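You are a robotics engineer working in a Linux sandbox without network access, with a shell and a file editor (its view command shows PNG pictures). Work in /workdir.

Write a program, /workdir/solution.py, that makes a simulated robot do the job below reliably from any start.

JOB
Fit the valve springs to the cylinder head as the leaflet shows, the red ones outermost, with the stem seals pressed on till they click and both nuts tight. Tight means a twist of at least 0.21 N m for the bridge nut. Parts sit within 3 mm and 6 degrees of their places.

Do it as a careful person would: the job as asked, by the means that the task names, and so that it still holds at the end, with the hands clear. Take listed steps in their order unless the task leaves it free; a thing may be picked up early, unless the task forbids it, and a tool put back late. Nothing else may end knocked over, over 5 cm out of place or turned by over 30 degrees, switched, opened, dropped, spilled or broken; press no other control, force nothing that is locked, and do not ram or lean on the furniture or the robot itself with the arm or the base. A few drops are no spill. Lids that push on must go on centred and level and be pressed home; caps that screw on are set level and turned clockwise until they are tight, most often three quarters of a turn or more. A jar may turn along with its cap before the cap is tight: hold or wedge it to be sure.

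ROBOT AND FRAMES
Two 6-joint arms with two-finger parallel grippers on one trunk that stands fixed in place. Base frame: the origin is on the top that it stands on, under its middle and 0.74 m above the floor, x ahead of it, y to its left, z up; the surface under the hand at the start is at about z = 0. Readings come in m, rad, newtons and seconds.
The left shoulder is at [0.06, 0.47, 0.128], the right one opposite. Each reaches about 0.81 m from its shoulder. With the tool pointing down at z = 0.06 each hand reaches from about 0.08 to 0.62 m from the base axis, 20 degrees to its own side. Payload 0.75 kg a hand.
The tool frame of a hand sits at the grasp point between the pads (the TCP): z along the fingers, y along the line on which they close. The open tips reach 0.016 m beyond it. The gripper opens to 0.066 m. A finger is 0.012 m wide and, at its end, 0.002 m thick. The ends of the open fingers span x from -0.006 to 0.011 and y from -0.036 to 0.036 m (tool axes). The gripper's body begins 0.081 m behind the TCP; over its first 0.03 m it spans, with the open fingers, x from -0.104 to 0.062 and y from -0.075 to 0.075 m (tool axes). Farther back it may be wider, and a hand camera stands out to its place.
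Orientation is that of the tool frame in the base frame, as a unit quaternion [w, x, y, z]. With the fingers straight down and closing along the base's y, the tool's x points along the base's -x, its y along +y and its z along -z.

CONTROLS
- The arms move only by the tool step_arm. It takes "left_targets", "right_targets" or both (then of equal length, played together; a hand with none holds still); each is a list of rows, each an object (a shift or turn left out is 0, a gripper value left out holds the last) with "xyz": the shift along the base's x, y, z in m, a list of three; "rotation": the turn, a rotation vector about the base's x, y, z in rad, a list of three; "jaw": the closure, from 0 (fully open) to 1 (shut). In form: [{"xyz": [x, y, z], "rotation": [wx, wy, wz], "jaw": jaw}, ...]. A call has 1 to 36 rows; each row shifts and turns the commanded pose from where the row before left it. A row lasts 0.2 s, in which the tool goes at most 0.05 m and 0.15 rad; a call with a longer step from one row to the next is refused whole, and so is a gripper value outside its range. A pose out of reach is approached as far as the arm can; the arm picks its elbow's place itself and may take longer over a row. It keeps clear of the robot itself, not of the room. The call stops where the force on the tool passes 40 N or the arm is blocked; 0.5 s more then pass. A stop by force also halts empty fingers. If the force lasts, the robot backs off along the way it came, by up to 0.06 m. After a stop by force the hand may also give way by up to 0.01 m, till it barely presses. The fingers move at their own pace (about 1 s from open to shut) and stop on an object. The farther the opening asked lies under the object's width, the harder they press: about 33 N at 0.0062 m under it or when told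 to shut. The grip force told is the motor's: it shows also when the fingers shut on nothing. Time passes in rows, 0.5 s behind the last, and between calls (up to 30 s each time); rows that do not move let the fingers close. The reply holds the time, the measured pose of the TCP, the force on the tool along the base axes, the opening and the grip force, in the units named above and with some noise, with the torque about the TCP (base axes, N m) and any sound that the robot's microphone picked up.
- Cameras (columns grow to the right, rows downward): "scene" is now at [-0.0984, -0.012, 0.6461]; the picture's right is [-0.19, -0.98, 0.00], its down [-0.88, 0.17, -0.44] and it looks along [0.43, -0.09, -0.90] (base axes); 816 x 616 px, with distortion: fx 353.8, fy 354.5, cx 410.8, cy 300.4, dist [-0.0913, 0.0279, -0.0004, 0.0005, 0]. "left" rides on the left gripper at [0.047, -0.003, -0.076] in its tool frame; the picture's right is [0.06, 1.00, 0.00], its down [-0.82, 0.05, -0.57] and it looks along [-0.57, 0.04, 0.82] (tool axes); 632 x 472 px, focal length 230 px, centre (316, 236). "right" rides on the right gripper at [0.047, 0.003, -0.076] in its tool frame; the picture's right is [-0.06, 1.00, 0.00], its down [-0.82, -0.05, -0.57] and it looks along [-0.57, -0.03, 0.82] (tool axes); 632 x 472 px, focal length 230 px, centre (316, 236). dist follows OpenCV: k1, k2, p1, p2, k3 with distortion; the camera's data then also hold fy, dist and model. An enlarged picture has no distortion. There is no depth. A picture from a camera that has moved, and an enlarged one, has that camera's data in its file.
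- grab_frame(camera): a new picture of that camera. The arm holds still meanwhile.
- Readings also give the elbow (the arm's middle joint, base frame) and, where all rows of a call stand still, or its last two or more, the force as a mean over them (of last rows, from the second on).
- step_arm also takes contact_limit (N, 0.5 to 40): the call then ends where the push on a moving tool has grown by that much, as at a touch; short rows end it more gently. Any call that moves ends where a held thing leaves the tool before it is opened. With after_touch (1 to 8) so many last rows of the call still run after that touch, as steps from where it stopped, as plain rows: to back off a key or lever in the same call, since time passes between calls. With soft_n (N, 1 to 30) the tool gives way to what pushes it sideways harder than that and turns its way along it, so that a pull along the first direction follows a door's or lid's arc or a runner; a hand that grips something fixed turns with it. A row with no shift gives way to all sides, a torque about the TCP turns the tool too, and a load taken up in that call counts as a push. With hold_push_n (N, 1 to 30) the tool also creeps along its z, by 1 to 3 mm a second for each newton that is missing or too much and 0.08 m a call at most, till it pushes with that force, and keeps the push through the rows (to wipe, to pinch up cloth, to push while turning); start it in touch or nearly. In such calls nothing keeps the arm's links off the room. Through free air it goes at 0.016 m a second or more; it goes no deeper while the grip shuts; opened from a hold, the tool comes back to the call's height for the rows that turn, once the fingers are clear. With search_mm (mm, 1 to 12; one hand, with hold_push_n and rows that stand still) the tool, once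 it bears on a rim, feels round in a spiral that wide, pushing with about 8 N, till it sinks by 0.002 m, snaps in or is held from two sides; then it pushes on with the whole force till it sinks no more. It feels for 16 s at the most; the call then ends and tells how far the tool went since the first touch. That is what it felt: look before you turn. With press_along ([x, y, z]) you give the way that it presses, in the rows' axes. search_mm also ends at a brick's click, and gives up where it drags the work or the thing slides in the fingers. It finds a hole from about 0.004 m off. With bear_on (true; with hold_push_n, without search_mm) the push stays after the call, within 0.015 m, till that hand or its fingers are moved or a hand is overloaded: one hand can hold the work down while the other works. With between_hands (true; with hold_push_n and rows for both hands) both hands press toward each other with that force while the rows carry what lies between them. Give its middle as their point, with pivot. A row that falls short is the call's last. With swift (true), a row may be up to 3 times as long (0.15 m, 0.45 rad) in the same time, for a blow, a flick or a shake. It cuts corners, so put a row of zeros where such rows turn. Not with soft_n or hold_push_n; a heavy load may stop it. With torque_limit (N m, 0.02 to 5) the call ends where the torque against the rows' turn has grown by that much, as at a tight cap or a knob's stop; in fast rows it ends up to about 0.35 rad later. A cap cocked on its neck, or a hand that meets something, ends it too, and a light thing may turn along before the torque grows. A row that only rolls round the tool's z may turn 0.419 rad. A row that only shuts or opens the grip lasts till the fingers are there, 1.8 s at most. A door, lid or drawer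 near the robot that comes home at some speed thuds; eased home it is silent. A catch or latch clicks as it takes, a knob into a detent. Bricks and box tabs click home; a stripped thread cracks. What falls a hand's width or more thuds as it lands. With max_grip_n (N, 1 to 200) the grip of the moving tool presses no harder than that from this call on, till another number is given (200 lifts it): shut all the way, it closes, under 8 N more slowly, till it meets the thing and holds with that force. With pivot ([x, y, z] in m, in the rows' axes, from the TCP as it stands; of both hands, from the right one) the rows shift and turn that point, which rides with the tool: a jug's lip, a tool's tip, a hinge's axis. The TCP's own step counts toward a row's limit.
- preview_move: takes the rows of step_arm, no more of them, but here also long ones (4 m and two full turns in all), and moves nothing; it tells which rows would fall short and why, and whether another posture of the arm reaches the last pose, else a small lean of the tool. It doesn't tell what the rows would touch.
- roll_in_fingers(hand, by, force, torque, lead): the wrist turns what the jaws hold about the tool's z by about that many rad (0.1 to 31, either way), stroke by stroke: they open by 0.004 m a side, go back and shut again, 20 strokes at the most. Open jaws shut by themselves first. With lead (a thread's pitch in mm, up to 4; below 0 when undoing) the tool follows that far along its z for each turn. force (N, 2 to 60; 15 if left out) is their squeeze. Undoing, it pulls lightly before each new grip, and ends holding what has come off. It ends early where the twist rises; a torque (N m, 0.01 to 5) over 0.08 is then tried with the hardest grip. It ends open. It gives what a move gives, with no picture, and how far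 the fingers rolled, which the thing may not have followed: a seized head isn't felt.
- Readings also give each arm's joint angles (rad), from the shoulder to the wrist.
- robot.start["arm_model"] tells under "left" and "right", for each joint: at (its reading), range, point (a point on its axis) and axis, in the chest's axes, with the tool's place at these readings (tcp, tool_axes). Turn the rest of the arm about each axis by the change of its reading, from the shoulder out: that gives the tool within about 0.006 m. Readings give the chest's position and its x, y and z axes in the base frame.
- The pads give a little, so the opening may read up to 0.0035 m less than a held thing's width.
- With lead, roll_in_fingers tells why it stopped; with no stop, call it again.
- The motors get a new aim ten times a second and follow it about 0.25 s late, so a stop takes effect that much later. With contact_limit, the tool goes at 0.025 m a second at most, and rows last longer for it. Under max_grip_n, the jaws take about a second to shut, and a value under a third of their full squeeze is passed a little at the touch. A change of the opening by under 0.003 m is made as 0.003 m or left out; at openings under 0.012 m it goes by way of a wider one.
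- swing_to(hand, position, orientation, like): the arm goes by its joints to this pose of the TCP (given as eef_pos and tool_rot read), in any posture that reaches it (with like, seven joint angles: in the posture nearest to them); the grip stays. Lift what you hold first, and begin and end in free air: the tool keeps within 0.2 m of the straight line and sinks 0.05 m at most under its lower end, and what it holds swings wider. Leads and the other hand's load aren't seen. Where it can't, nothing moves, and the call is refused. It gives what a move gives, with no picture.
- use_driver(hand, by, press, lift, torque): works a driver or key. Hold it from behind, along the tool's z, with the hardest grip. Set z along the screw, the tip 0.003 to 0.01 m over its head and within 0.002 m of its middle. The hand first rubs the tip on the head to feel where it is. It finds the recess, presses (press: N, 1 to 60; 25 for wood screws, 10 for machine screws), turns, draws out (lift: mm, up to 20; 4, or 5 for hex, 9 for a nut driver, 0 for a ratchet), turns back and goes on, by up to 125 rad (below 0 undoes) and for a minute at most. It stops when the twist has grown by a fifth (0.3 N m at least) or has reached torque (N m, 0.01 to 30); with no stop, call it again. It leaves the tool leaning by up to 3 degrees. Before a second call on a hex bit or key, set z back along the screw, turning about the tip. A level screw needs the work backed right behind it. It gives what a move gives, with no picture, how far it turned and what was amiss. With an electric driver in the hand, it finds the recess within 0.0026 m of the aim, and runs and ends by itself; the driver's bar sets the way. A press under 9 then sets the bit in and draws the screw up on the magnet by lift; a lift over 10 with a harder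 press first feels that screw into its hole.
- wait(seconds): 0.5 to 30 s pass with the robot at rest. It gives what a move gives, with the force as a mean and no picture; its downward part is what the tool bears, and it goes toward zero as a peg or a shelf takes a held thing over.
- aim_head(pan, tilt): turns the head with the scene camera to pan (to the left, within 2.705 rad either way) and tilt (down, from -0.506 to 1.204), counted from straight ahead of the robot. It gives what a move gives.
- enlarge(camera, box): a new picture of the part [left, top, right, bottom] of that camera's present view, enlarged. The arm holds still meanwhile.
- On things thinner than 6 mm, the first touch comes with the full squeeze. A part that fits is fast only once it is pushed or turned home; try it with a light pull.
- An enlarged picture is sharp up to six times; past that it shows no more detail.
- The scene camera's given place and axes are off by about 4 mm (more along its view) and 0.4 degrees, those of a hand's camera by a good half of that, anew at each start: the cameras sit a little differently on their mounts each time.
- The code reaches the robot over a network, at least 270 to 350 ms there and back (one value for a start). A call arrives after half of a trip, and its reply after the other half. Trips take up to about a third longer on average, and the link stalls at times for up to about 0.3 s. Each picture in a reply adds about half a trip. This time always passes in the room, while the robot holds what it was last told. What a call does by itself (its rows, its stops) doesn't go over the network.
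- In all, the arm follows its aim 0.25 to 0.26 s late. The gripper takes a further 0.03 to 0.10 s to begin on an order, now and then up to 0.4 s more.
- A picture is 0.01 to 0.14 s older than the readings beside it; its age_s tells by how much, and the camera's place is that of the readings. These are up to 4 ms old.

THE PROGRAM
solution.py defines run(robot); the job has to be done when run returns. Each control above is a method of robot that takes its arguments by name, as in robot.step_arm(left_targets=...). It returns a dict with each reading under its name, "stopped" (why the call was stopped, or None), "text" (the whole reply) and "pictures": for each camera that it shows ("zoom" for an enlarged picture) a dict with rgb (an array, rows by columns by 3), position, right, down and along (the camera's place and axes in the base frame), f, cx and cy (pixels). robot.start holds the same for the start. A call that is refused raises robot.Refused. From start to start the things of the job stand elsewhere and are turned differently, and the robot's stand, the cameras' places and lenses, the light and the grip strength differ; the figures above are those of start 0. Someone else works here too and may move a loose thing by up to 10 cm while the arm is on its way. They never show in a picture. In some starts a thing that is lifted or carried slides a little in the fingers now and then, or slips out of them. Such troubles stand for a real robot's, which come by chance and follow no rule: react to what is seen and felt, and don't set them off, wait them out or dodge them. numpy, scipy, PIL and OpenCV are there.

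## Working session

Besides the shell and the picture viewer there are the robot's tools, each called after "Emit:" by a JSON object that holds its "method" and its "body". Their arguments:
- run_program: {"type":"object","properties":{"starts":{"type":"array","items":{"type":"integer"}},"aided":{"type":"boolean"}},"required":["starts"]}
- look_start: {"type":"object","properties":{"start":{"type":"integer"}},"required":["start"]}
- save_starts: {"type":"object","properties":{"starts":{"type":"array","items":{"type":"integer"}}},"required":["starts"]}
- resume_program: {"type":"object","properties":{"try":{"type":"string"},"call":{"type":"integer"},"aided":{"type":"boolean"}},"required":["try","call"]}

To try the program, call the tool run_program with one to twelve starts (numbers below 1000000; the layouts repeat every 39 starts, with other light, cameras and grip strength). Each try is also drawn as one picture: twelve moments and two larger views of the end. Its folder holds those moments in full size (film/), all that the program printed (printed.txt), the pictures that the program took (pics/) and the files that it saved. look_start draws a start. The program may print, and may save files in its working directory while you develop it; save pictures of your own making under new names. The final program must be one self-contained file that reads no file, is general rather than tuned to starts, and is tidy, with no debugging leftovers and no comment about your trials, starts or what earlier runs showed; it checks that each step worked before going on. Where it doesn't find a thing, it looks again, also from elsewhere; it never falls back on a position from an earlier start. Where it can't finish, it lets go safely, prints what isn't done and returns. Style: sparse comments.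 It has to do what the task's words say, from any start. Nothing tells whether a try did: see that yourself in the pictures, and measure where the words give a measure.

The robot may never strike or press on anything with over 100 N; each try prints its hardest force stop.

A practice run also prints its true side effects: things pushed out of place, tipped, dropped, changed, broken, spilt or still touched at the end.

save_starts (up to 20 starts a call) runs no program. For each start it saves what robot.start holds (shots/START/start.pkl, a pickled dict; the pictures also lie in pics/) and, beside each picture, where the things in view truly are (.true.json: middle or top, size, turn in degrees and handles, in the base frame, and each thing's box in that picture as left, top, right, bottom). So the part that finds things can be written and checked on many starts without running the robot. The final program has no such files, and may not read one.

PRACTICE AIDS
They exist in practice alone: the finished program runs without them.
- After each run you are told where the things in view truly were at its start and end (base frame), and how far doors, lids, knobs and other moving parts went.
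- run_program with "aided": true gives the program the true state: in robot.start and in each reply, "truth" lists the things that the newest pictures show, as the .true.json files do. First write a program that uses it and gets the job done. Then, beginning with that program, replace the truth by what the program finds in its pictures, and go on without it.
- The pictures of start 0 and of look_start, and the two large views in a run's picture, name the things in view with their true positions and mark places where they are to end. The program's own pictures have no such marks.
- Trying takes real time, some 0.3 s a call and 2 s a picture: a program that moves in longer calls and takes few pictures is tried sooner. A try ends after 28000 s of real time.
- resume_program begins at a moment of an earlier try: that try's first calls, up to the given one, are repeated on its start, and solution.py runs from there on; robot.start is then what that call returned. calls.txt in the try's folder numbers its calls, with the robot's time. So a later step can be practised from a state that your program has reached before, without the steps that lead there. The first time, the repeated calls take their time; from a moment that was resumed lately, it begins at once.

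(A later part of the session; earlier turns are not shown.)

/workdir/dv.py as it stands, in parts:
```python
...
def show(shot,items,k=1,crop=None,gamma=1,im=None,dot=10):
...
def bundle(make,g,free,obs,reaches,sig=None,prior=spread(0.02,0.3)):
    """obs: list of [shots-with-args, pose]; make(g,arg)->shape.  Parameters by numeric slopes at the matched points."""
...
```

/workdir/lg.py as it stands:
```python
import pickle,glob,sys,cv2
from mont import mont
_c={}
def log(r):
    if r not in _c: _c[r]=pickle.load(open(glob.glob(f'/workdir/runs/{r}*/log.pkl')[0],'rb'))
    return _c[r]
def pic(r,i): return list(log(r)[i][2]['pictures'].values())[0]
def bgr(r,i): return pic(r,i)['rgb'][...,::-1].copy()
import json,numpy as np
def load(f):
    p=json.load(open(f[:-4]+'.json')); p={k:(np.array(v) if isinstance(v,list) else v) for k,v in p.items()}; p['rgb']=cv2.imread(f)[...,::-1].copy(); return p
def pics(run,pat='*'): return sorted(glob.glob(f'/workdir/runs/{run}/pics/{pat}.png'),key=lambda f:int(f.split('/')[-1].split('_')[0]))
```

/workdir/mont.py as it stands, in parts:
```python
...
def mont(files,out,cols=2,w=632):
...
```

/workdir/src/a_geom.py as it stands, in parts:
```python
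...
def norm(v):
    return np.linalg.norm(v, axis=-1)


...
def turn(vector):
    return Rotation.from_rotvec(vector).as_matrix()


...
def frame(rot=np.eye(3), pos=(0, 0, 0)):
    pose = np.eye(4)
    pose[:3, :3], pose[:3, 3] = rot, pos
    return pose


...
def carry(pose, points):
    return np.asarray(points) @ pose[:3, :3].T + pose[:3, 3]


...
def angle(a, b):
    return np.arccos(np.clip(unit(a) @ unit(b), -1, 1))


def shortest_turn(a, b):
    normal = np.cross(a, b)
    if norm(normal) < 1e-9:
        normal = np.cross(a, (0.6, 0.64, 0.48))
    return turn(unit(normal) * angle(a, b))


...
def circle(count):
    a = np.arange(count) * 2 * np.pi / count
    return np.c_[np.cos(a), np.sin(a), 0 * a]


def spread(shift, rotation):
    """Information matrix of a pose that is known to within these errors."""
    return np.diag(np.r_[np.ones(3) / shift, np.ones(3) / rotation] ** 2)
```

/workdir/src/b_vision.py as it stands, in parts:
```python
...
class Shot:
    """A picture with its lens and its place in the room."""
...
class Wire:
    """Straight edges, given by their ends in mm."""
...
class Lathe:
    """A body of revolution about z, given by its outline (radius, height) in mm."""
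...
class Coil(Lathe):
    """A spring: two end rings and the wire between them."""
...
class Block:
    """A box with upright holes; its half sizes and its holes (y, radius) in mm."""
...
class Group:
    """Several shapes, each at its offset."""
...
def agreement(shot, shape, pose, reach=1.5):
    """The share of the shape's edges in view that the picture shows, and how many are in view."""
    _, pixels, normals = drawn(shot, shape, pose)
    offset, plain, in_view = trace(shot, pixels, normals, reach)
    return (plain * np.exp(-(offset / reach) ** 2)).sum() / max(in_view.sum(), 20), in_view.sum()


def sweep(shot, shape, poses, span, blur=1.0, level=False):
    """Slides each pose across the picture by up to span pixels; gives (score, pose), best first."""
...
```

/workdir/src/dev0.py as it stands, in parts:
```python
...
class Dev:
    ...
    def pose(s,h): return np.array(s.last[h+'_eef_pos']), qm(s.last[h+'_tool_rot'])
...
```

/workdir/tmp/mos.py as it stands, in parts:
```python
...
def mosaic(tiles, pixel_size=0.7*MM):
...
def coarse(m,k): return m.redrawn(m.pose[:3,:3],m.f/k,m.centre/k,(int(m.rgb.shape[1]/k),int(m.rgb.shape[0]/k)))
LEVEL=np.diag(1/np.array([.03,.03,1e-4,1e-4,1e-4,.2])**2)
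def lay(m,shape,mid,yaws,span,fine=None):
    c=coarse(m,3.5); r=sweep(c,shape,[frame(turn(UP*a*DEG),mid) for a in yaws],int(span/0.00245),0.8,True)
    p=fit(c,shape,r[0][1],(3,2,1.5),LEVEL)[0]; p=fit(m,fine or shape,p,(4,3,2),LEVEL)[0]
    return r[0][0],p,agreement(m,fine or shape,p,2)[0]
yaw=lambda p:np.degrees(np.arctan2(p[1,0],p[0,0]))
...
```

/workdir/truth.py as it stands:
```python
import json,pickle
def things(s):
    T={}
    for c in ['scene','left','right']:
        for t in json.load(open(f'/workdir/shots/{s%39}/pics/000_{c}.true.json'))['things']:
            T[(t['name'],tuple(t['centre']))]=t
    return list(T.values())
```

View /workdir/start0/pics/000_scene.png

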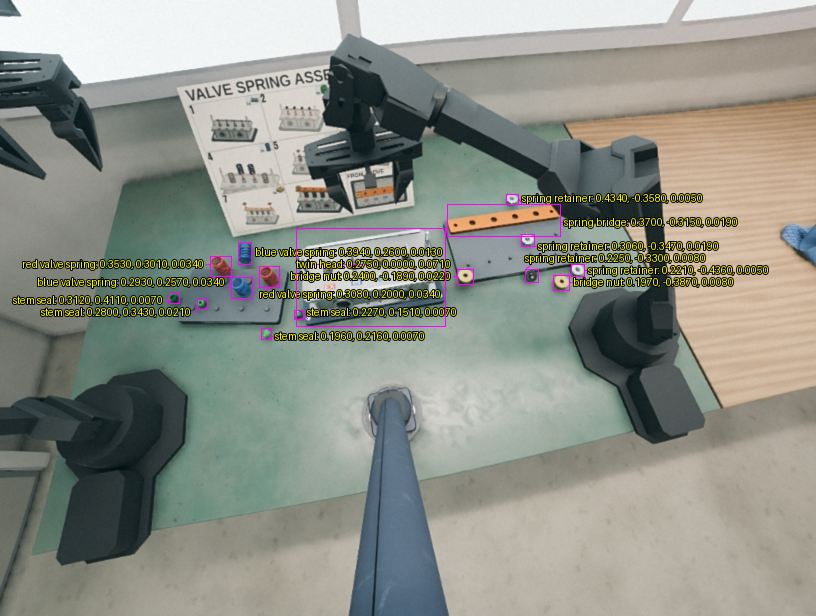

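```bash
cd /workdir; cat > tmp/t0.py <<'E'
from truth import *
for t in things(0): print(t)
E
./py tmp/t0.py | cut -c1-330; ls runs; ls runs/011_start3/pics
```

```text
{'name': 'red valve spring', 'centre': [0.353, 0.301, 0.034], 'size': [0.026, 0.026, 0.04], 'yaw': 160.0, 'tilt': 0, 'foot_top_z': [0.014, 0.054], 'box': [555, 180, 609, 211]}
{'name': 'spring retainer', 'centre': [0.306, -0.347, 0.019], 'size': [0.027, 0.027, 0.01], 'yaw': -149.0, 'tilt': 0, 'foot_top_z': [0.014, 0.024], 'box': [45, 128, 74, 152]}
{'name': 'blue valve spring', 'centre': [0.293, 0.257, 0.034], 'size': [0.026, 0.026, 0.04], 'yaw': 153.0, 'tilt': 0, 'foot_top_z': [0.014, 0.054], 'box': [548, 129, 607, 161]}
{'name': 'spring retainer', 'centre': [0.225, -0.33, 0.008], 'size': [0.027, 0.027, 0.01], 'yaw': 178.0, 'tilt': 31, 'foot_top_z': [-0.003, 0.02], 'box': [24, 42, 55, 71]}
{'name': 'blue valve spring', 'centre': [0.394, 0.26, 0.013], 'size': [0.026, 0.026, 0.04], 'yaw': 91.0, 'tilt': 90, 'foot_top_z': [-0.001, 0.027], 'box': [511, 198, 538, 212]}
{'name': 'spring retainer', 'centre': [0.221, -0.436, 0.005], 'size': [0.027, 0.027, 0.01], 'yaw': -91.0, 'tilt': 0, 'foot_top_z': [0.0, 0.01]}
{'name': 'red valve spring', 'centre': [0.308, 0.2, 0.034], 'size': [0.026, 0.026, 0.04], 'yaw': -101.0, 'tilt': 0, 'foot_top_z': [0.014, 0.054], 'box': [494, 145, 543, 173]}
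{'name': 'spring retainer', 'centre': [0.434, -0.358, 0.005], 'size': [0.027, 0.027, 0.01], 'yaw': -41.0, 'tilt': 0, 'foot_top_z': [0.0, 0.01], 'box': [100, 215, 121, 231]}
{'name': 'spring bridge', 'centre': [0.37, -0.315, 0.019], 'size': [0.256, 0.034, 0.01], 'yaw': -90.0, 'tilt': 0, 'foot_top_z': [0.014, 0.024], 'box': [10, 173, 207, 204]}
{'name': 'stem seal', 'centre': [0.227, 0.151, 0.007], 'size': [0.016, 0.015, 0.013], 'yaw': 96.0, 'tilt': 90, 'foot_top_z': [-0.003, 0.018]}
{'name': 'stem seal', 'centre': [0.28, 0.343, 0.021], 'size': [0.016, 0.015, 0.013], 'yaw': 0.0, 'tilt': 0, 'foot_top_z': [0.014, 0.027]}
{'name': 'stem seal', 'centre': [0.312, 0.411, 0.007], 'size': [0.016, 0.015, 0.013], 'yaw': -84.0, 'tilt': 180, 'foot_top_z': [0.0, 0.013]}
{'name': 'stem seal', 'centre': [0.196, 0.216, 0.007], 'size': [0.016, 0.015, 0.013], 'yaw': 39.0, 'tilt': 90, 'foot_top_z': [-0.002, 0.017], 'box': [559, 19, 587, 46]}
{'name': 'bridge nut', 'centre': [0.24, -0.189, 0.022], 'size': [0.03, 0.03, 0.015], 'yaw': -25.0, 'tilt': 0, 'foot_top_z': [0.014, 0.029], 'box': [149, 59, 185, 95]}
{'name': 'bridge nut', 'centre': [0.197, -0.387, 0.008], 'size': [0.03, 0.03, 0.015], 'yaw': 21.0, 'tilt': 0, 'foot_top_z': [0.0, 0.015]}
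{'name': 'twin head', 'centre': [0.275, 0.0, 0.071], 'size': [0.28, 0.15, 0.141], 'yaw': -90.0, 'tilt': 0, 'foot_top_z': [0.0, 0.141], 'box': [193, 30, 525, 191]}
003_start0
004_start0
005_start0
006_start0
007_start0
007_start1
007_start2
007_start3
008_start0
009_start0
010_start10
010_start2
010_start31
010_start33
011_start0
011_start1
011_start10
011_start11
011_start2
011_start3
011_start4
011_start5
011_start6
011_start7
011_start8
011_start9
000_left.json
000_left.png
000_right.json
000_right.png
000_scene.json
000_scene.png
004_scene.json
004_scene.png
005_zoom.json
005_zoom.png
006_zoom.json
006_zoom.png
007_zoom.json
007_zoom.png
008_zoom.json
008_zoom.png
009_zoom.json
009_zoom.png
010_zoom.json
010_zoom.png
011_zoom.json
011_zoom.png
012_zoom.json
012_zoom.png
```

```bash
cd /workdir; cat > tmp/t1.py <<'E'
from dv import *
sys.path.insert(0,'tmp')
from mos import mosaic
o=[]
for s in (3,9):
    m=mosaic([Shot.of(load(f)) for f in pics(f'011_start{s}','*zoom')]); o.append(m.rgb[:900,:,::-1])
cv2.imwrite('tmp/m.png',np.vstack(o))
from truth import *
seen={}
for s in range(39):
    for t in things(s):
        if t['size'][0]>0.1 and 'bridge' not in t['name']: seen.setdefault(t['name'],[]).append((s,t['centre'],t['yaw'],t['size']))
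for k,v in seen.items(): print(k,len(v),v[:4])
E
./py tmp/t1.py
```

```text
twin head 19 [(0, [0.275, 0.0, 0.071], -90.0, [0.28, 0.15, 0.141]), (1, [0.325, -0.05, 0.071], -90.0, [0.28, 0.15, 0.141]), (2, [0.325, -0.05, 0.071], -90.0, [0.28, 0.15, 0.141]), (5, [0.275, -0.05, 0.071], -90.0, [0.28, 0.15, 0.141])]
retainer board 14 [(3, [0.315, -0.315, 0.011], -90.0, [0.27, 0.16, 0.022]), (4, [0.365, -0.265, 0.011], -90.0, [0.27, 0.16, 0.022]), (6, [0.326, -0.358, 0.011], -87.0, [0.27, 0.16, 0.022]), (10, [0.26, -0.281, 0.011], -90.0, [0.27, 0.16, 0.022])]
valve spring leaflet 2 [(8, [0.523, -0.06, 0.133], -89.0, [0.42, 0.193, 0.265]), (28, [0.511, -0.021, 0.133], -86.0, [0.42, 0.193, 0.265])]
spring board 4 [(16, [0.34, 0.24, 0.01], -90.0, [0.21, 0.12, 0.019]), (32, [0.34, 0.34, 0.01], -90.0, [0.21, 0.12, 0.019]), (34, [0.34, 0.24, 0.01], -90.0, [0.21, 0.12, 0.019]), (38, [0.34, 0.236, 0.01], -91.0, [0.21, 0.12, 0.019])]
```

View /workdir/tmp/m.png

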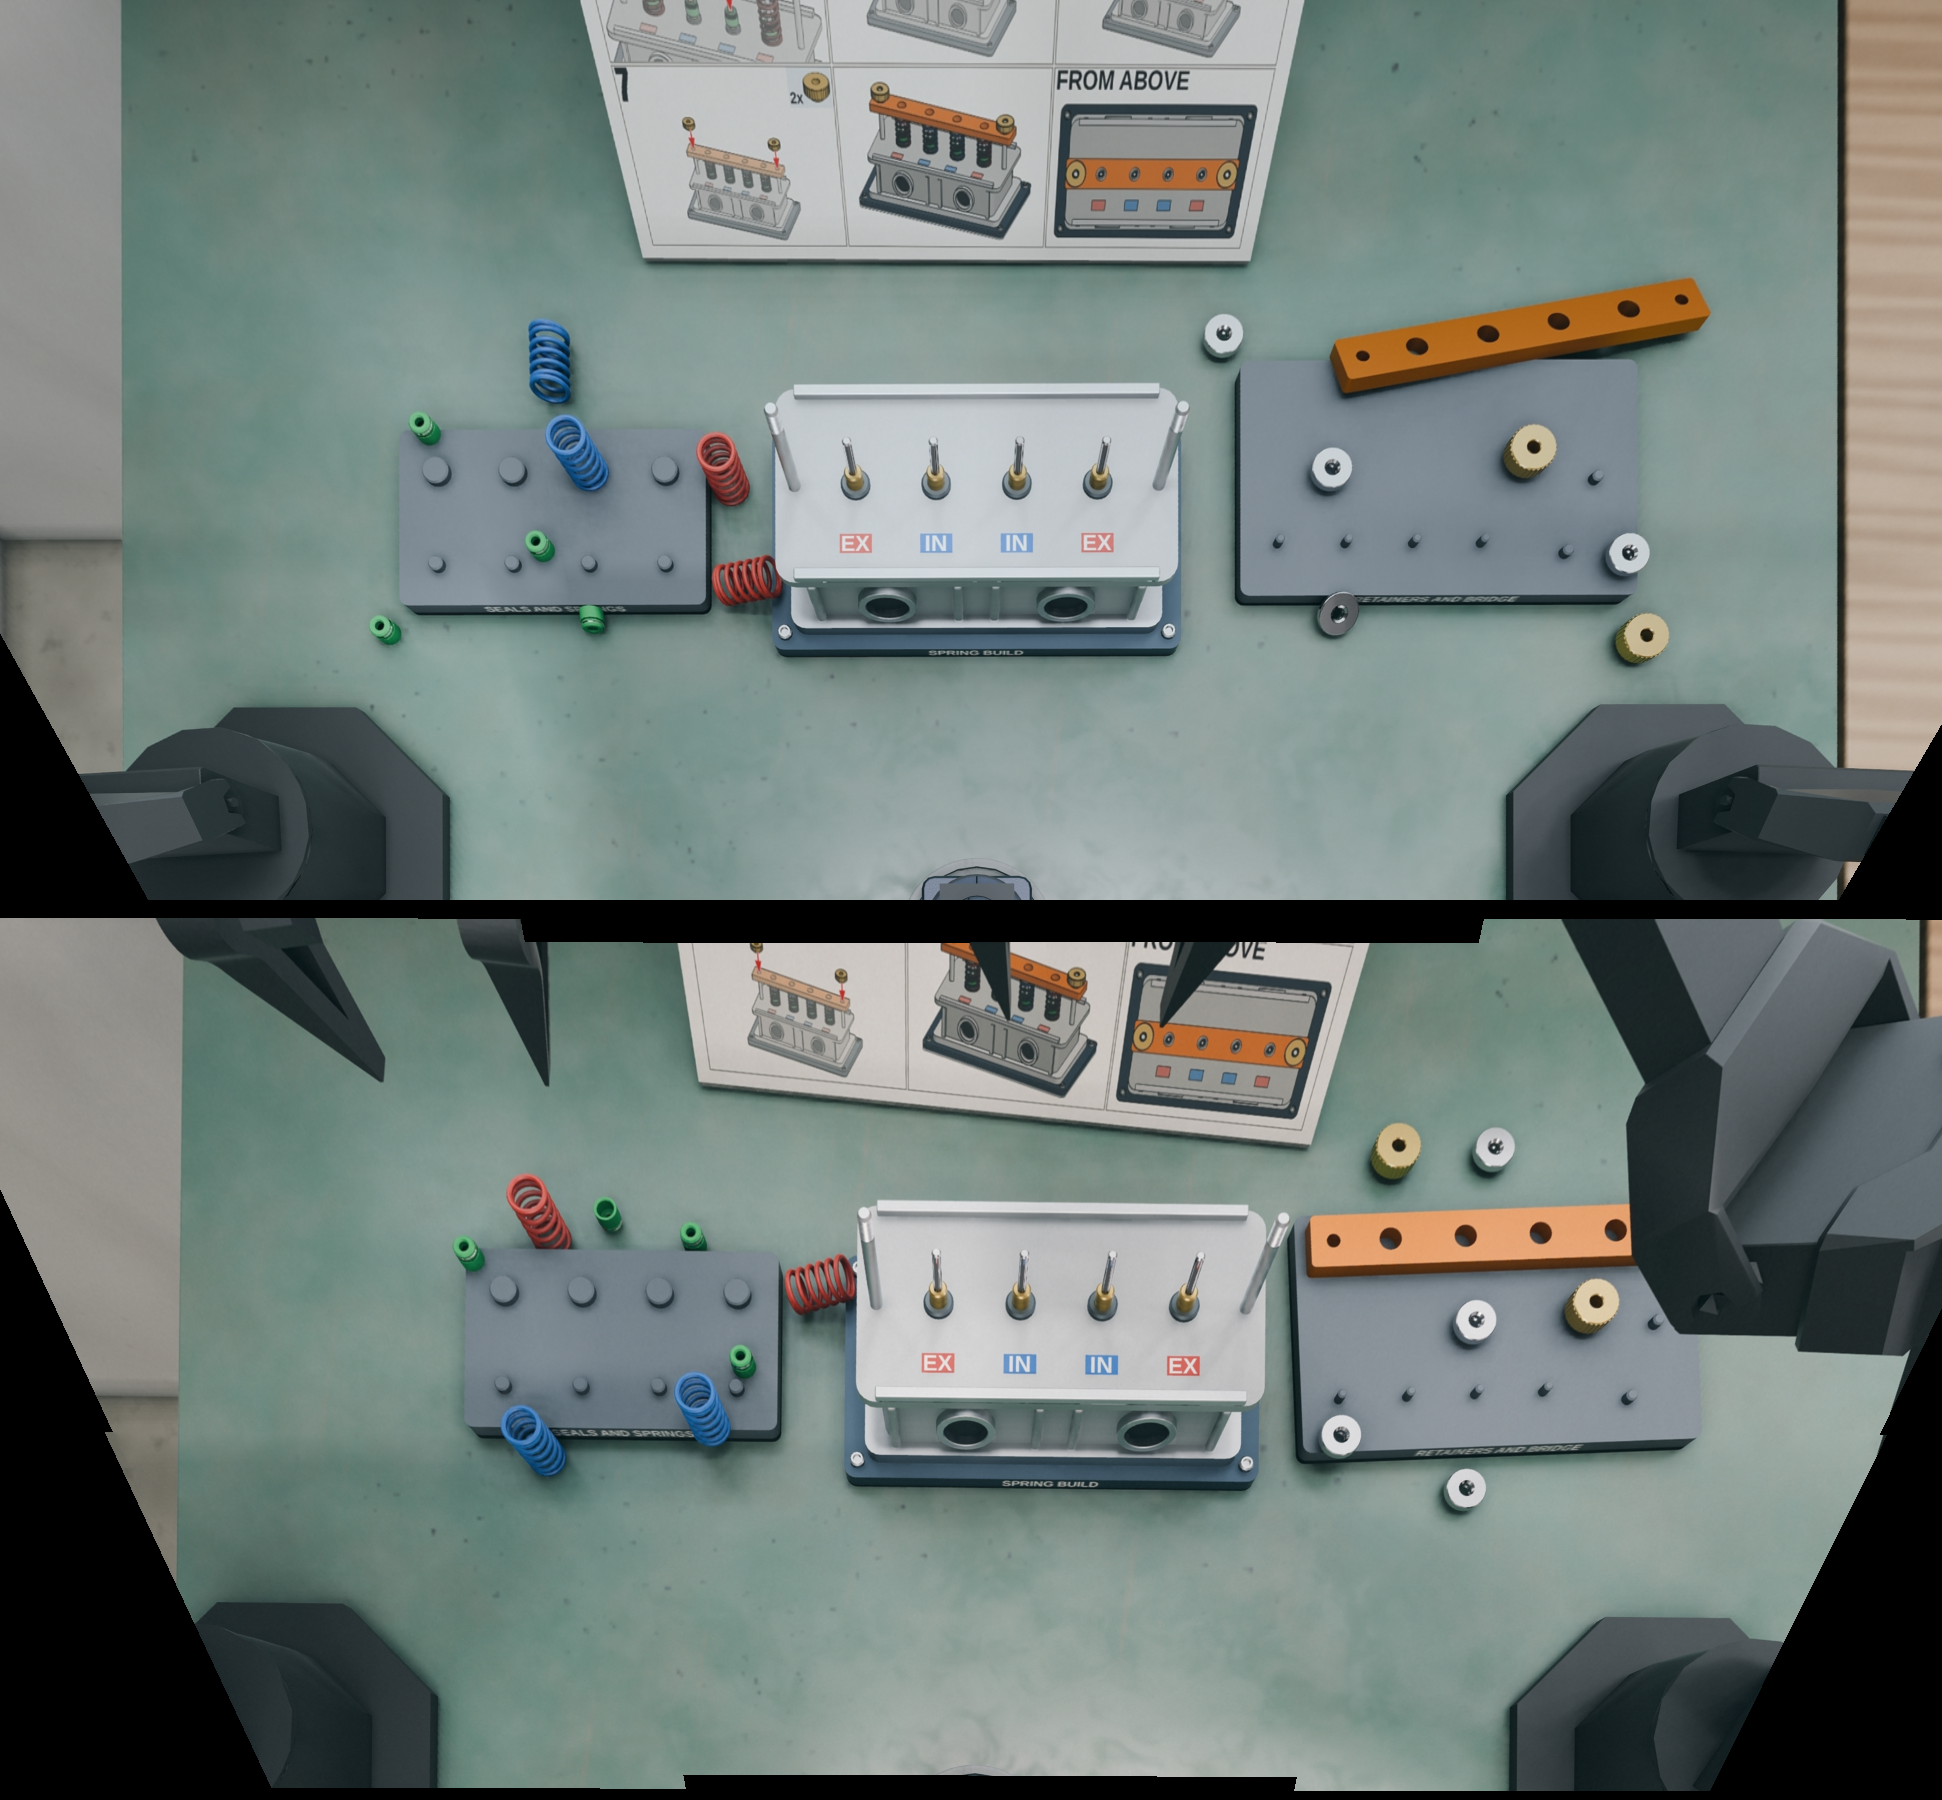

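```bash
cd /workdir; head -c 1500 runs/011_start9/calls.txt; ls runs/011_start9; cat runs/011_start9/printed.txt | head; for s in 0 1 2 3 4 5 6 7 8 9 10 11; do sed -n 1,2p runs/011_start$s/calls.txt | cut -c1-200; done; cat > tmp/t2.py <<'E'
import pickle
for s in range(39):
    r=pickle.load(open(f'shots/{s}/start.pkl','rb')); print(s,r['left_eef_pos'],r['right_eef_pos'])
E
./py tmp/t2.py
```

```text
1 1.3 s step_arm
2 2.7 s aim_head
3 3.1 s grab_frame
4 3.6 s enlarge
5 4.2 s enlarge
6 4.7 s enlarge
7 5.3 s enlarge
8 5.8 s enlarge
9 6.4 s enlarge
10 6.9 s enlarge
11 7.5 s enlarge
calls.txt
film
film.png
pics
printed.txt
solution.py
1 1.4 s step_arm
2 2.8 s aim_head
1 4.1 s step_arm
2 5.5 s aim_head
1 4.1 s step_arm
2 5.6 s aim_head
1 4.1 s step_arm
2 5.5 s aim_head
1 4.1 s step_arm
2 5.5 s aim_head
1 0.9 s step_arm
2 2.3 s aim_head
1 4.1 s step_arm
2 5.6 s aim_head
1 4.2 s step_arm
2 5.7 s aim_head
1 1.3 s step_arm
2 2.8 s aim_head
1 1.3 s step_arm
2 2.7 s aim_head
1 4.1 s step_arm
2 5.5 s aim_head
1 4.2 s step_arm
2 5.7 s aim_head
0 [0.301, 0.337, 0.3634] [0.2857, -0.0255, 0.2356]
1 [0.309, 0.1718, 0.2377] [0.2836, -0.0472, 0.2678]
2 [0.294, 0.1981, 0.3103] [0.2839, -0.0432, 0.2647]
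3 [0.3162, 0.3581, 0.2881] [0.3947, -0.4701, 0.202]
4 [0.2801, 0.3118, 0.3429] [0.395, -0.4697, 0.2027]
5 [0.3212, 0.3597, 0.2649] [0.3488, -0.0426, 0.2349]
6 [0.3874, 0.3722, 0.2383] [0.3948, -0.4694, 0.2019]
7 [0.3161, 0.1585, 0.2373] [0.3435, -0.0758, 0.2362]
8 [0.3392, 0.2442, 0.2379] [0.3441, -0.0698, 0.2358]
9 [0.2841, 0.2116, 0.2845] [0.3481, -0.0496, 0.2364]
10 [0.2803, 0.3114, 0.3151] [0.3945, -0.4695, 0.2019]
11 [0.2709, 0.3619, 0.3275] [0.3944, -0.4698, 0.202]
12 [0.2934, 0.1972, 0.261] [0.3377, -0.0977, 0.2358]
13 [0.271, 0.2285, 0.3244] [0.3445, -0.0702, 0.2358]
14 [0.3236, 0.3481, 0.3009] [0.3945, -0.4696, 0.2023]
15 [0.2847, 0.3069, 0.347] [0.3966, -0.6065, 0.2272]
16 [0.3223, 0.2675, 0.2884] [0.3859, -0.6304, 0.2309]
17 [0.2925, 0.3005, 0.3495] [0.3948, -0.4699, 0.2022]
18 [0.3035, 0.2892, 0.336] [0.2877, -0.0132, 0.2355]
19 [0.3095, 0.2819, 0.279] [0.3469, -0.0598, 0.2356]
20 [0.3894, 0.2762, 0.2378] [0.3479, -0.0487, 0.2359]
21 [0.3915, 0.3512, 0.2383] [0.3949, -0.4699, 0.2023]
22 [0.2924, 0.2003, 0.2788] [0.3402, -0.0893, 0.2359]
23 [0.279, 0.4361, 0.2864] [0.3946, -0.4693, 0.2021]
24 [0.2822, 0.3097, 0.3495] [0.395, -0.4701, 0.2026]
25 [0.3403, 0.2427, 0.2382] [0.2858, -0.0211, 0.2357]
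26 [0.4056, 0.312, 0.2378] [0.341, -0.0839, 0.2359]
27 [0.3164, 0.4822, 0.2648] [0.3946, -0.4693, 0.2025]
28 [0.3413, 0.2418, 0.2652] [0.3462, -0.0631, 0.2356]
29 [0.2969, 0.4643, 0.3016] [0.3945, -0.4694, 0.202]
30 [0.2874, 0.3049, 0.3188] [0.3949, -0.4702, 0.2024]
31 [0.3416, 0.2411, 0.2375] [0.3468, -0.0594, 0.2357]
32 [0.2881, 0.3653, 0.2613] [0.3948, -0.4698, 0.2018]
33 [0.3398, 0.244, 0.238] [0.3481, -0.0481, 0.2354]
34 [0.2766, 0.2221, 0.3131] [0.391, -0.621, 0.2528]
35 [0.3543, 0.2773, 0.2382] [0.3461, -0.0631, 0.2357]
36 [0.3052, 0.1797, 0.2759] [0.2814, -0.0602, 0.2849]
37 [0.3328, 0.3088, 0.2615] [0.2864, -0.0211, 0.2356]
38 [0.3128, 0.2781, 0.3164] [0.3743, -0.6519, 0.2235]
```

```bash
cd /workdir; cat > tmp/fix.py <<'E'
from dv import *
sys.path.insert(0,'tmp')
from mos import *
from truth import things
def board(g,k):
    half=((60,105),(80,135))[k]; pcs=[(Block((g['hx'],g['hy'],7),gap=4*MM),UP*7*MM)]
    for i in range(8 if k==0 else 6):
        r=g['r%d'%(i//4)]; t=g['t']
        pcs.append((Lathe([(0,14),(r,14),(r,t),(0,t)],gap=2.03*MM),np.array([g['x%d'%i],g['y%d'%i],0])*MM))
    return Group(pcs)
G=[dict(hx=60,hy=105,t=19,r0=9,r1=5),dict(hx=80,hy=135,t=22,r0=3.3,r1=4)]
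for i,(x,y) in enumerate([(x,y) for x in (30,-34) for y in (78,26,-26,-78)]): G[0]['x%d'%i]=x; G[0]['y%d'%i]=y
for i,(x,y) in enumerate([(-45,108),(-45,62),(-45,16),(-45,-30),(-52,-86),(-1,-106)]): G[1]['x%d'%i]=x; G[1]['y%d'%i]=y
obs=[[],[]]; ms=[]
for s in (1,2,3,4,6,7,10,11,9,5):
    m=mosaic([Shot.of(load(f)) for f in pics(f'011_start{s}','*zoom')])
    sc,H,a=lay(m,HEAD_ROUGH,(0.28,0,DECK),range(-30,31,3),0.16,HEAD); H6,_=fit(m,HEAD,H,(3,2,1.5,1.5),spread(0.01,0.008))
    Hl=frame(turn(UP*np.radians(yaw(H6))),np.r_[H6[:2,3],DECK]); m.pose=Hl@inv(H6)@m.pose; ms.append(m); o=str(s)
    for k,y in enumerate((0.29,-0.32)):
        B=board(G[k],k); c=coarse(m,3); r=sweep(c,B,[frame(turn(UP*a*DEG),(0.3,y,0)) for a in range(-30,31,2)],66,0.8,True)
        p=fit(m,B,r[0][1],(6,4,3,2),LEVEL)[0]; o+=' | %.2f %.2f %s %.1f'%(r[0][0],agreement(m,B,p,2)[0],p[:2,3],yaw(p)); obs[k].append([[(m,k)],p])
    print(o,[(t['name'],t['centre'],t['yaw']) for t in things(s) if t['size'][0]>0.1 and 'bridge' not in t['name']],Hl[:2,3])
pickle.dump(ms,open('tmp/ms.pkl','wb'))
for k in (0,1): G[k]=bundle(board,G[k],list(G[k]),obs[k][:8],(5,4,3,2,2,1.5),sig={n:3 for n in G[k]},prior=spread(0.003,0.003))
mont([show(obs[k][i][0][0][0],[(board(G[k],k),obs[k][i][1])],2,1.15,dot=14) for k in (0,1) for i in (2,5)],'tmp/m.png',2,700)
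E
./py tmp/fix.py
```

```text
1 | 0.41 0.66 [0.341 0.238] -0.7 | 0.42 0.49 [ 0.374 -0.362] 0.1 [('twin head', [0.325, -0.05, 0.071], -90.0)] [ 0.332 -0.047]
2 | 0.44 0.70 [0.345 0.235] -0.5 | 0.53 0.61 [ 0.363 -0.37 ] -0.3 [('twin head', [0.325, -0.05, 0.071], -90.0)] [ 0.328 -0.055]
3 | 0.44 0.69 [0.289 0.287] 0.1 | 0.55 0.61 [ 0.315 -0.318] 0.1 [('retainer board', [0.315, -0.315, 0.011], -90.0)] [ 0.274 -0.003]
4 | 0.48 0.65 [0.358 0.337] 3.1 | 0.50 0.43 [ 0.366 -0.265] -1.4 [('retainer board', [0.365, -0.265, 0.011], -90.0)] [0.329 0.049]
6 | 0.51 0.75 [0.286 0.242] 0.3 | 0.59 0.54 [ 0.324 -0.356] 3.2 [('retainer board', [0.326, -0.358, 0.011], -87.0)] [ 0.273 -0.048]
7 | 0.50 0.74 [0.341 0.237] -0.1 | 0.56 0.63 [ 0.364 -0.368] -0.2 [('twin head', [0.325, -0.05, 0.071], -90.0)] [ 0.325 -0.053]
10 | 0.46 0.74 [0.234 0.342] 0.2 | 0.58 0.55 [ 0.256 -0.276] -0.2 [('retainer board', [0.26, -0.281, 0.011], -90.0)] [0.22  0.052]
11 | 0.41 0.29 [0.234 0.343] -0.3 | 0.52 0.64 [ 0.267 -0.261] 0.4 [('retainer board', [0.265, -0.265, 0.011], -90.0)] [0.225 0.053]
9 | 0.45 0.62 [0.334 0.235] -0.1 | 0.60 0.63 [ 0.345 -0.355] 2.3 [('twin head', [0.325, -0.05, 0.071], -90.0)] [ 0.318 -0.055]
5 | 0.48 0.46 [0.283 0.238] -1.2 | 0.44 0.49 [ 0.311 -0.363] 0.2 [('twin head', [0.275, -0.05, 0.071], -90.0)] [ 0.271 -0.052]
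med 0.26 {'hx': 59.88, 'hy': 104.82, 't': 18.3, 'r0': 8.46, 'r1': 4.57, 'x0': 29.58, 'y0': 77.41, 'x1': 29.53, 'y1': 25.54, 'x2': 29.49, 'y2': -26.28, 'x3': 29.52, 'y3': -78.18, 'x4': -33.35, 'y4': 77.52, 'x5': -33.49, 'y5': 25.85, 'x6': -33.55, 'y6': -25.84, 'x7': -33.55, 'y7': -77.72}
med 0.20 {'hx': 79.74, 'hy': 134.93, 't': 21.26, 'r0': 3.06, 'r1': 3.95, 'x0': -44.63, 'y0': 109.71, 'x1': -44.62, 'y1': 63.73, 'x2': -44.67, 'y2': 17.8, 'x3': -44.67, 'y3': -28.18, 'x4': -51.58, 'y4': -85.17, 'x5': -1.73, 'y5': -105.1}
```

View /workdir/tmp/m.png

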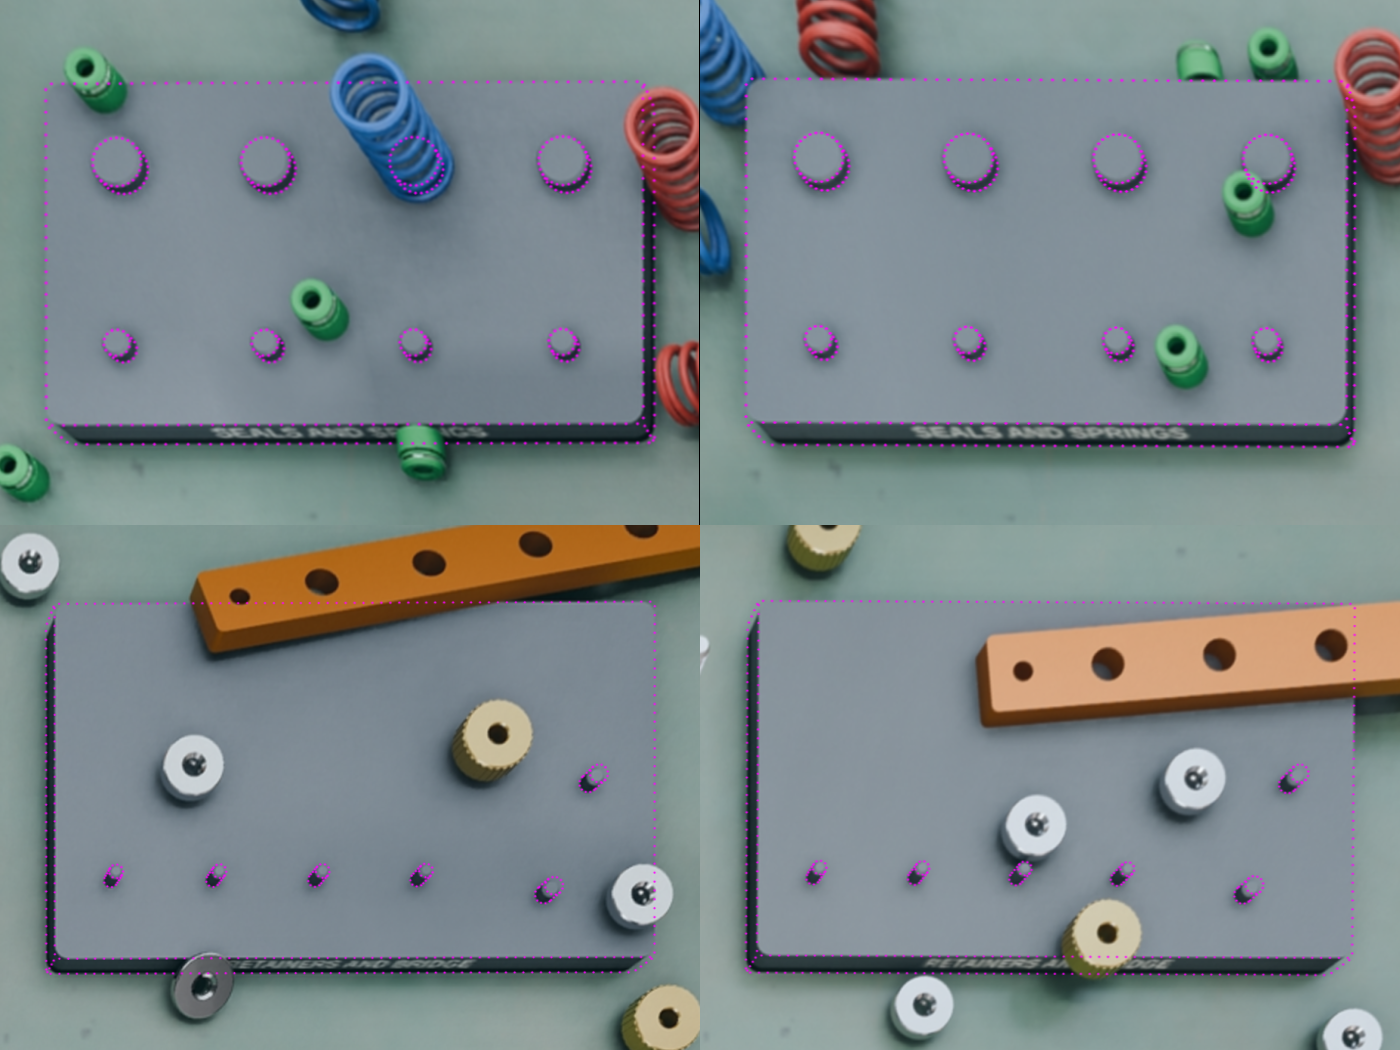

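```bash
cd /workdir; cat > src/c_things.py <<'E'


# ---------------------------------------------------------------- the things of the job

class Solid:
    """A box (three half sizes in mm) or a drum (radius and half height), for keeping clear of."""

    def __init__(self, half, pose, loose=False):
        self.half, self.pose, self.loose = np.array(half) * MM, pose, loose

    def at(self, pose):
        return Solid(self.half / MM, pose @ self.pose, self.loose)

    def gap(self, points):
        local = carry(inv(self.pose), points)
        if len(self.half) == 2:
            local = np.stack([norm(local[..., :2]), local[..., 2]], -1)
        beyond = abs(local) - self.half
        return norm(beyond.clip(0)) + beyond.max(-1).clip(None, 0)

    @property
    def corners(self):
        if len(self.half) == 2:
            return carry(self.pose, np.vstack([circle(16) * self.half[0] + UP * z * self.half[1] for z in (-1, 1)]))
        return carry(self.pose, np.array(list(itertools.product((-1, 1), repeat=3))) * self.half)


def standing(half, x=0, y=0, z=0):
    return Solid(half, frame(pos=np.array([x, y, z + half[-1]]) * MM))


def gap_to(solids, points):
    return np.min([points[..., 2]] + [solid.gap(points) for solid in solids], axis=0)


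class Fixture:
    """Something that stands level on the table, with its frame at a known height."""

    def __init__(self, name, shape, rough, solids, height=0.0):
        self.name, self.shape, self.rough, self.solids, self.height = name, shape, rough, solids, height


def board(name, half, top, pegs):
    pieces = [(Block(half + (7,)), UP * 7 * MM)]
    pieces += [(Lathe([(0, 14), (r, 14), (r, top), (0, top)], gap=2 * MM), np.array([x, y, 0]) * MM)
               for x, y, r in pegs]
    return Fixture(name, Group(pieces), Group(pieces),
                   [standing(half + (7,))] + [standing((r, top / 2), x, y) for x, y, r in pegs])


def cylinder_head():
    post = Lathe([(0, 0), (9.2, 0), (9.2, 1.5), (5.2, 1.5), (5.2, 13.3), (4.8, 13.7), (2.5, 13.7),
                  (2.5, 41.2), (2, 41.7), (0, 41.7)], gap=2 * MM)
    stud = Lathe([(0, 0), (3.9, 0), (3.9, 67.8), (3, 68.7), (0, 68.7)], gap=2 * MM)
    labels = [[(-36 + 6 * a, y + 9.9 * b, 0.1) for a, b in ((1, 1), (1, -1), (-1, -1), (-1, 1))] for y in STEMS]
    labels = [(corners[k - 1], corners[k]) for corners in labels for k in range(4)]
    deck = [((x, -108, 4), (x, 108, 4)) for x in (-59.7, -53.5, 53.5, 59.7)] \
        + [((-46, y, 0), (46, y, 0)) for y in (-125.1, 125.1)]
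    shape = Group([(post, EY * y * MM) for y in STEMS] + [(stud, EY * y * MM) for y in STUDS]
                  + [(Wire(labels, 2 * MM), 0 * EY), (Wire(deck, 4 * MM), 0 * EY)])
    solids = [standing((63, 125, 36), z=-72), standing((75, 140, 7), z=-72)]
    solids += [standing((3.2, 112, 2), x) for x in (-56.6, 56.6)]
    solids += [standing(half, y=y) for y in STEMS for half in ((2.5, 20.85), (5.2, 6.85))]
    solids += [standing((3.9, 34.35), y=y) for y in STUDS]
    return Fixture("head", shape, Wire(labels + deck, 7 * MM), solids, 72 * MM)


def leaflet():
    lean = turn(EY * LEAN * DEG)
    lines = [((0, -205, 0), (0, 205, 0))] + [(lean @ (0, y, 5), lean @ (0, y, 120)) for y in (-210, 210)]
    card = Solid((4, 212, 155), frame(lean, lean @ (0.003, 0, 0.152)))
    return Fixture("leaflet", Wire(lines, 4 * MM), Wire(lines, 7 * MM), [card])


LEAN = 30
STEMS, STUDS = (75, 25, -25, -75), (113, -113)
HEAD, LEAFLET = cylinder_head(), leaflet()
BOARDS = (board("spring board", (60, 105), 18.5,
                [(x, y, r) for x, r in ((29.6, 8.5), (-33.5, 4.6)) for y in (-78, -26, 26, 78)]),
          board("retainer board", (80, 135), 21.5,
                [(-44.6, y, 3.1) for y in (110, 64, 18, -28)] + [(-51.6, -85, 4), (-1.7, -105, 4)]))
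ROBOT = [standing((125, 10), 60, y) for y in (-470, 470)] + [standing((75, 90), 60, y) for y in (-470, 470)] \
    + [standing((45, 200), -10)]


def directions(count):
    k = np.arange(count) + 0.5
    z = 1 - 2 * k / count
    return np.r_[[UP, -UP], np.c_[np.sqrt(1 - z * z)[:, None] * np.c_[np.cos(2.4 * k), np.sin(2.4 * k)], z]]


class Round:
    """A kind of round part; its z points up when it is fitted."""
    either_way = False

    def __init__(self, name, count, outline, tint, band):
        height = max(z for _, z in outline)
        self.name, self.count, self.band = name, count, (np.array(band) - height / 2) * MM
        self.shape = self.detail = Lathe(outline, tint, (0.6 + height / 16) * MM if height < 20 else 1.5 * MM, -height / 2)
        self.radius, self.top, self.size = self.shape.radius, self.shape.top, self.shape.size
        self.hull, self.solid = self.shape.hull, Solid((self.radius / MM, height / 2), frame(), True)

    def guesses(self, ray):
        return [shortest_turn(UP, axis) for axis in directions(180) if axis @ ray < 0.1 or not self.either_way]

    def sharpened(self, view, pose):
        return pose

    def alike(self, a, b):
        return angle(a[:3, 2], b[:3, 2]) < 25 * DEG


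class Spring(Round):
    either_way = True

    def __init__(self, tint):
        tube = [(10.5, 0), (12.3, 0), (13, 0.7), (13, 39.3), (12.3, 40), (10.5, 40), (9.8, 39.3), (9.8, 0.7)]
        super().__init__(tint + " spring", 2, tube, tint, (0, 40))
        self.detail = Coil(tint)

    def sharpened(self, view, pose):
        spun = [fit(view, self.detail, pose @ frame(turn(UP * a * DEG)), (2, 1.5), spread(0.005, 0.2))[0]
                for a in range(0, 360, 45)]
        return max(spun, key=lambda p: agreement(view, self.detail, p)[0])


class Bar:
    """The bridge; its y runs along it."""
    name, count, either_way = "bridge", 1, True
    shape = detail = Block((17, 128, 5), [(y, 7.5) for y in STEMS] + [(y, 4.8) for y in STUDS], "orange")
    radius, top, size, hull = 17 * MM, 5 * MM, shape.size, shape.hull
    solid = Solid((17, 128, 5), frame(), True)


SEAL = Round("seal", 4, [(6.15, 0), (7.5, 0.2), (7.5, 8.2), (6.4, 8.6), (7.35, 9.1), (7.45, 9.9), (7.45, 11.1),
                         (7.35, 11.9), (6.25, 13), (4, 13), (3.2, 12.2), (3.2, 9.6), (5.6, 8.6), (5.6, 0.4)],
             "green", (0, 12.5))
RETAINER = Round("retainer", 4, [(4.85, 0), (7.85, 0), (8.95, 1.1), (8.95, 5), (12.9, 5), (13.4, 5.5), (13.4, 9.5),
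                                 (12.9, 10), (5.4, 10), (3.96, 8.45), (3.96, 1)], None, (5, 10))
NUT = Round("nut", 2, [(4.95, 0), (8.45, 0), (9, 0.55), (9, 5), (14.45, 5), (15, 5.55), (15, 14.45), (14.45, 15),
                       (4.95, 15), (4.35, 14.25), (4.35, 0.75)], "brass", (5, 15))
RED, BLUE, BRIDGE = Spring("red"), Spring("blue"), Bar()


class Part:
    def __init__(self, kind, pose, merit=0.0):
        self.kind, self.pose, self.merit = kind, pose, merit

    @property
    def middle(self):
        return self.pose[:3, 3]

    @property
    def solid(self):
        return self.kind.solid.at(self.pose)

    @property
    def hull(self):
        return carry(self.pose, self.kind.hull)
E
cat > tmp/leaf.py <<'E'
from dv import *
sys.path.insert(0,'tmp')
from mos import *
ms=pickle.load(open('tmp/ms.pkl','rb'))
def mk(g,a=None):
    lean=turn(EY*g['lean']*DEG); ls=[((0,-205,g['z']),(0,205,g['z']))]+[(lean@(0,y,5)+UP*g['z'],lean@(0,y,120)+UP*g['z']) for y in (-g['w'],g['w'])]
    return Wire(ls,4.03*MM)
for m in ms:
    c=coarse(m,3); best=max(((sweep(c,mk(dict(lean=l,w=210,z=3)),[frame(turn(UP*a*DEG),(0.48,0,0)) for a in range(-10,11,1)],50,0.8,True)[0]+(l,)) for l in range(10,45,4)),key=lambda t:t[0])
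    print(round(best[0],2),best[1][:2,3],round(yaw(best[1]),1),best[2])
E
./py tmp/leaf.py; ./py -c "
from dv import *
s=Shot.of(load('runs/011_start3/pics/004_scene.png')); cv2.imwrite('tmp/m.png',s.rgb[:400,:,::-1]); print(s.pose,s.f,s.centre)"
```

```text
0.83 [0.541 0.04 ] 0.0 26
0.85 [ 0.523 -0.   ] -2.0 26
0.97 [0.474 0.019] 0.0 30
0.84 [0.509 0.08 ] -3.0 10
0.96 [0.463 0.025] 5.0 26
0.79 [ 0.526 -0.08 ] -1.0 14
0.52 [0.406 0.   ] -1.0 26
0.6 [0.422 0.088] 2.0 38
0.85 [ 0.499 -0.025] -6.0 22
0.97 [ 0.461 -0.   ] -3.0 26
[[-0.    -0.813  0.582 -0.087]
 [-1.     0.    -0.    -0.   ]
 [ 0.    -0.582 -0.813  0.657]
 [ 0.     0.     0.     1.   ]] 394.8 [410.3 299.9]
```

```bash
cd /workdir; cat > tmp/leaf.py <<'E'
from dv import *
sys.path.insert(0,'tmp')
from mos import *
ms=pickle.load(open('tmp/ms.pkl','rb'))
def mk(g,a=None):
    lean=turn(EY*g['lean']*DEG); ls=[((0,-205,g['z']),(0,205,g['z']))]+[(lean@(0,y,5)+UP*g['z'],lean@(0,y,120)+UP*g['z']) for y in (-g['w'],g['w'])]
    return Wire(ls,4.03*MM)
g=dict(lean=27,w=210,z=3); ims=[]
for m in ms:
    c=coarse(m,3); best=sweep(c,mk(g),[frame(turn(UP*a*DEG),(0.48,0,0)) for a in range(-10,11,1)],66,0.8,True)[0]
    p=fit(m,mk(g),best[1],(6,4,3,2),LEVEL)[0]
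    print(round(best[0],2),p[:2,3],round(yaw(p),1),agreement(m,mk(g),p,2)); ims.append(show(m,[(mk(g),p)],1,dot=30)[:600,400:1500])
mont([ims[i] for i in (0,3,5,6,7,8)],'tmp/m.png',3,550)
E
./py tmp/leaf.py
```

```text
0.84 [0.54  0.038] 0.3 (np.float64(0.9825078497132491), np.int64(139))
0.86 [ 0.523 -0.001] -1.8 (np.float64(0.9803089651964185), np.int64(139))
0.98 [0.473 0.018] -0.4 (np.float64(0.9364798347016915), np.int64(160))
0.84 [0.511 0.088] -2.8 (np.float64(0.8292648887882491), np.int64(150))
0.96 [0.463 0.023] 4.6 (np.float64(0.945045913916939), np.int64(158))
0.8 [ 0.526 -0.078] -0.7 (np.float64(0.9808352290357953), np.int64(135))
0.66 [0.408 0.143] -0.6 (np.float64(0.9226931192973977), np.int64(160))
0.79 [0.42  0.128] 2.1 (np.float64(0.7938346234417469), np.int64(160))
0.85 [ 0.498 -0.023] -5.7 (np.float64(0.9785905761766579), np.int64(140))
0.97 [0.46 0.  ] -3.4 (np.float64(0.9353697630968224), np.int64(160))
```

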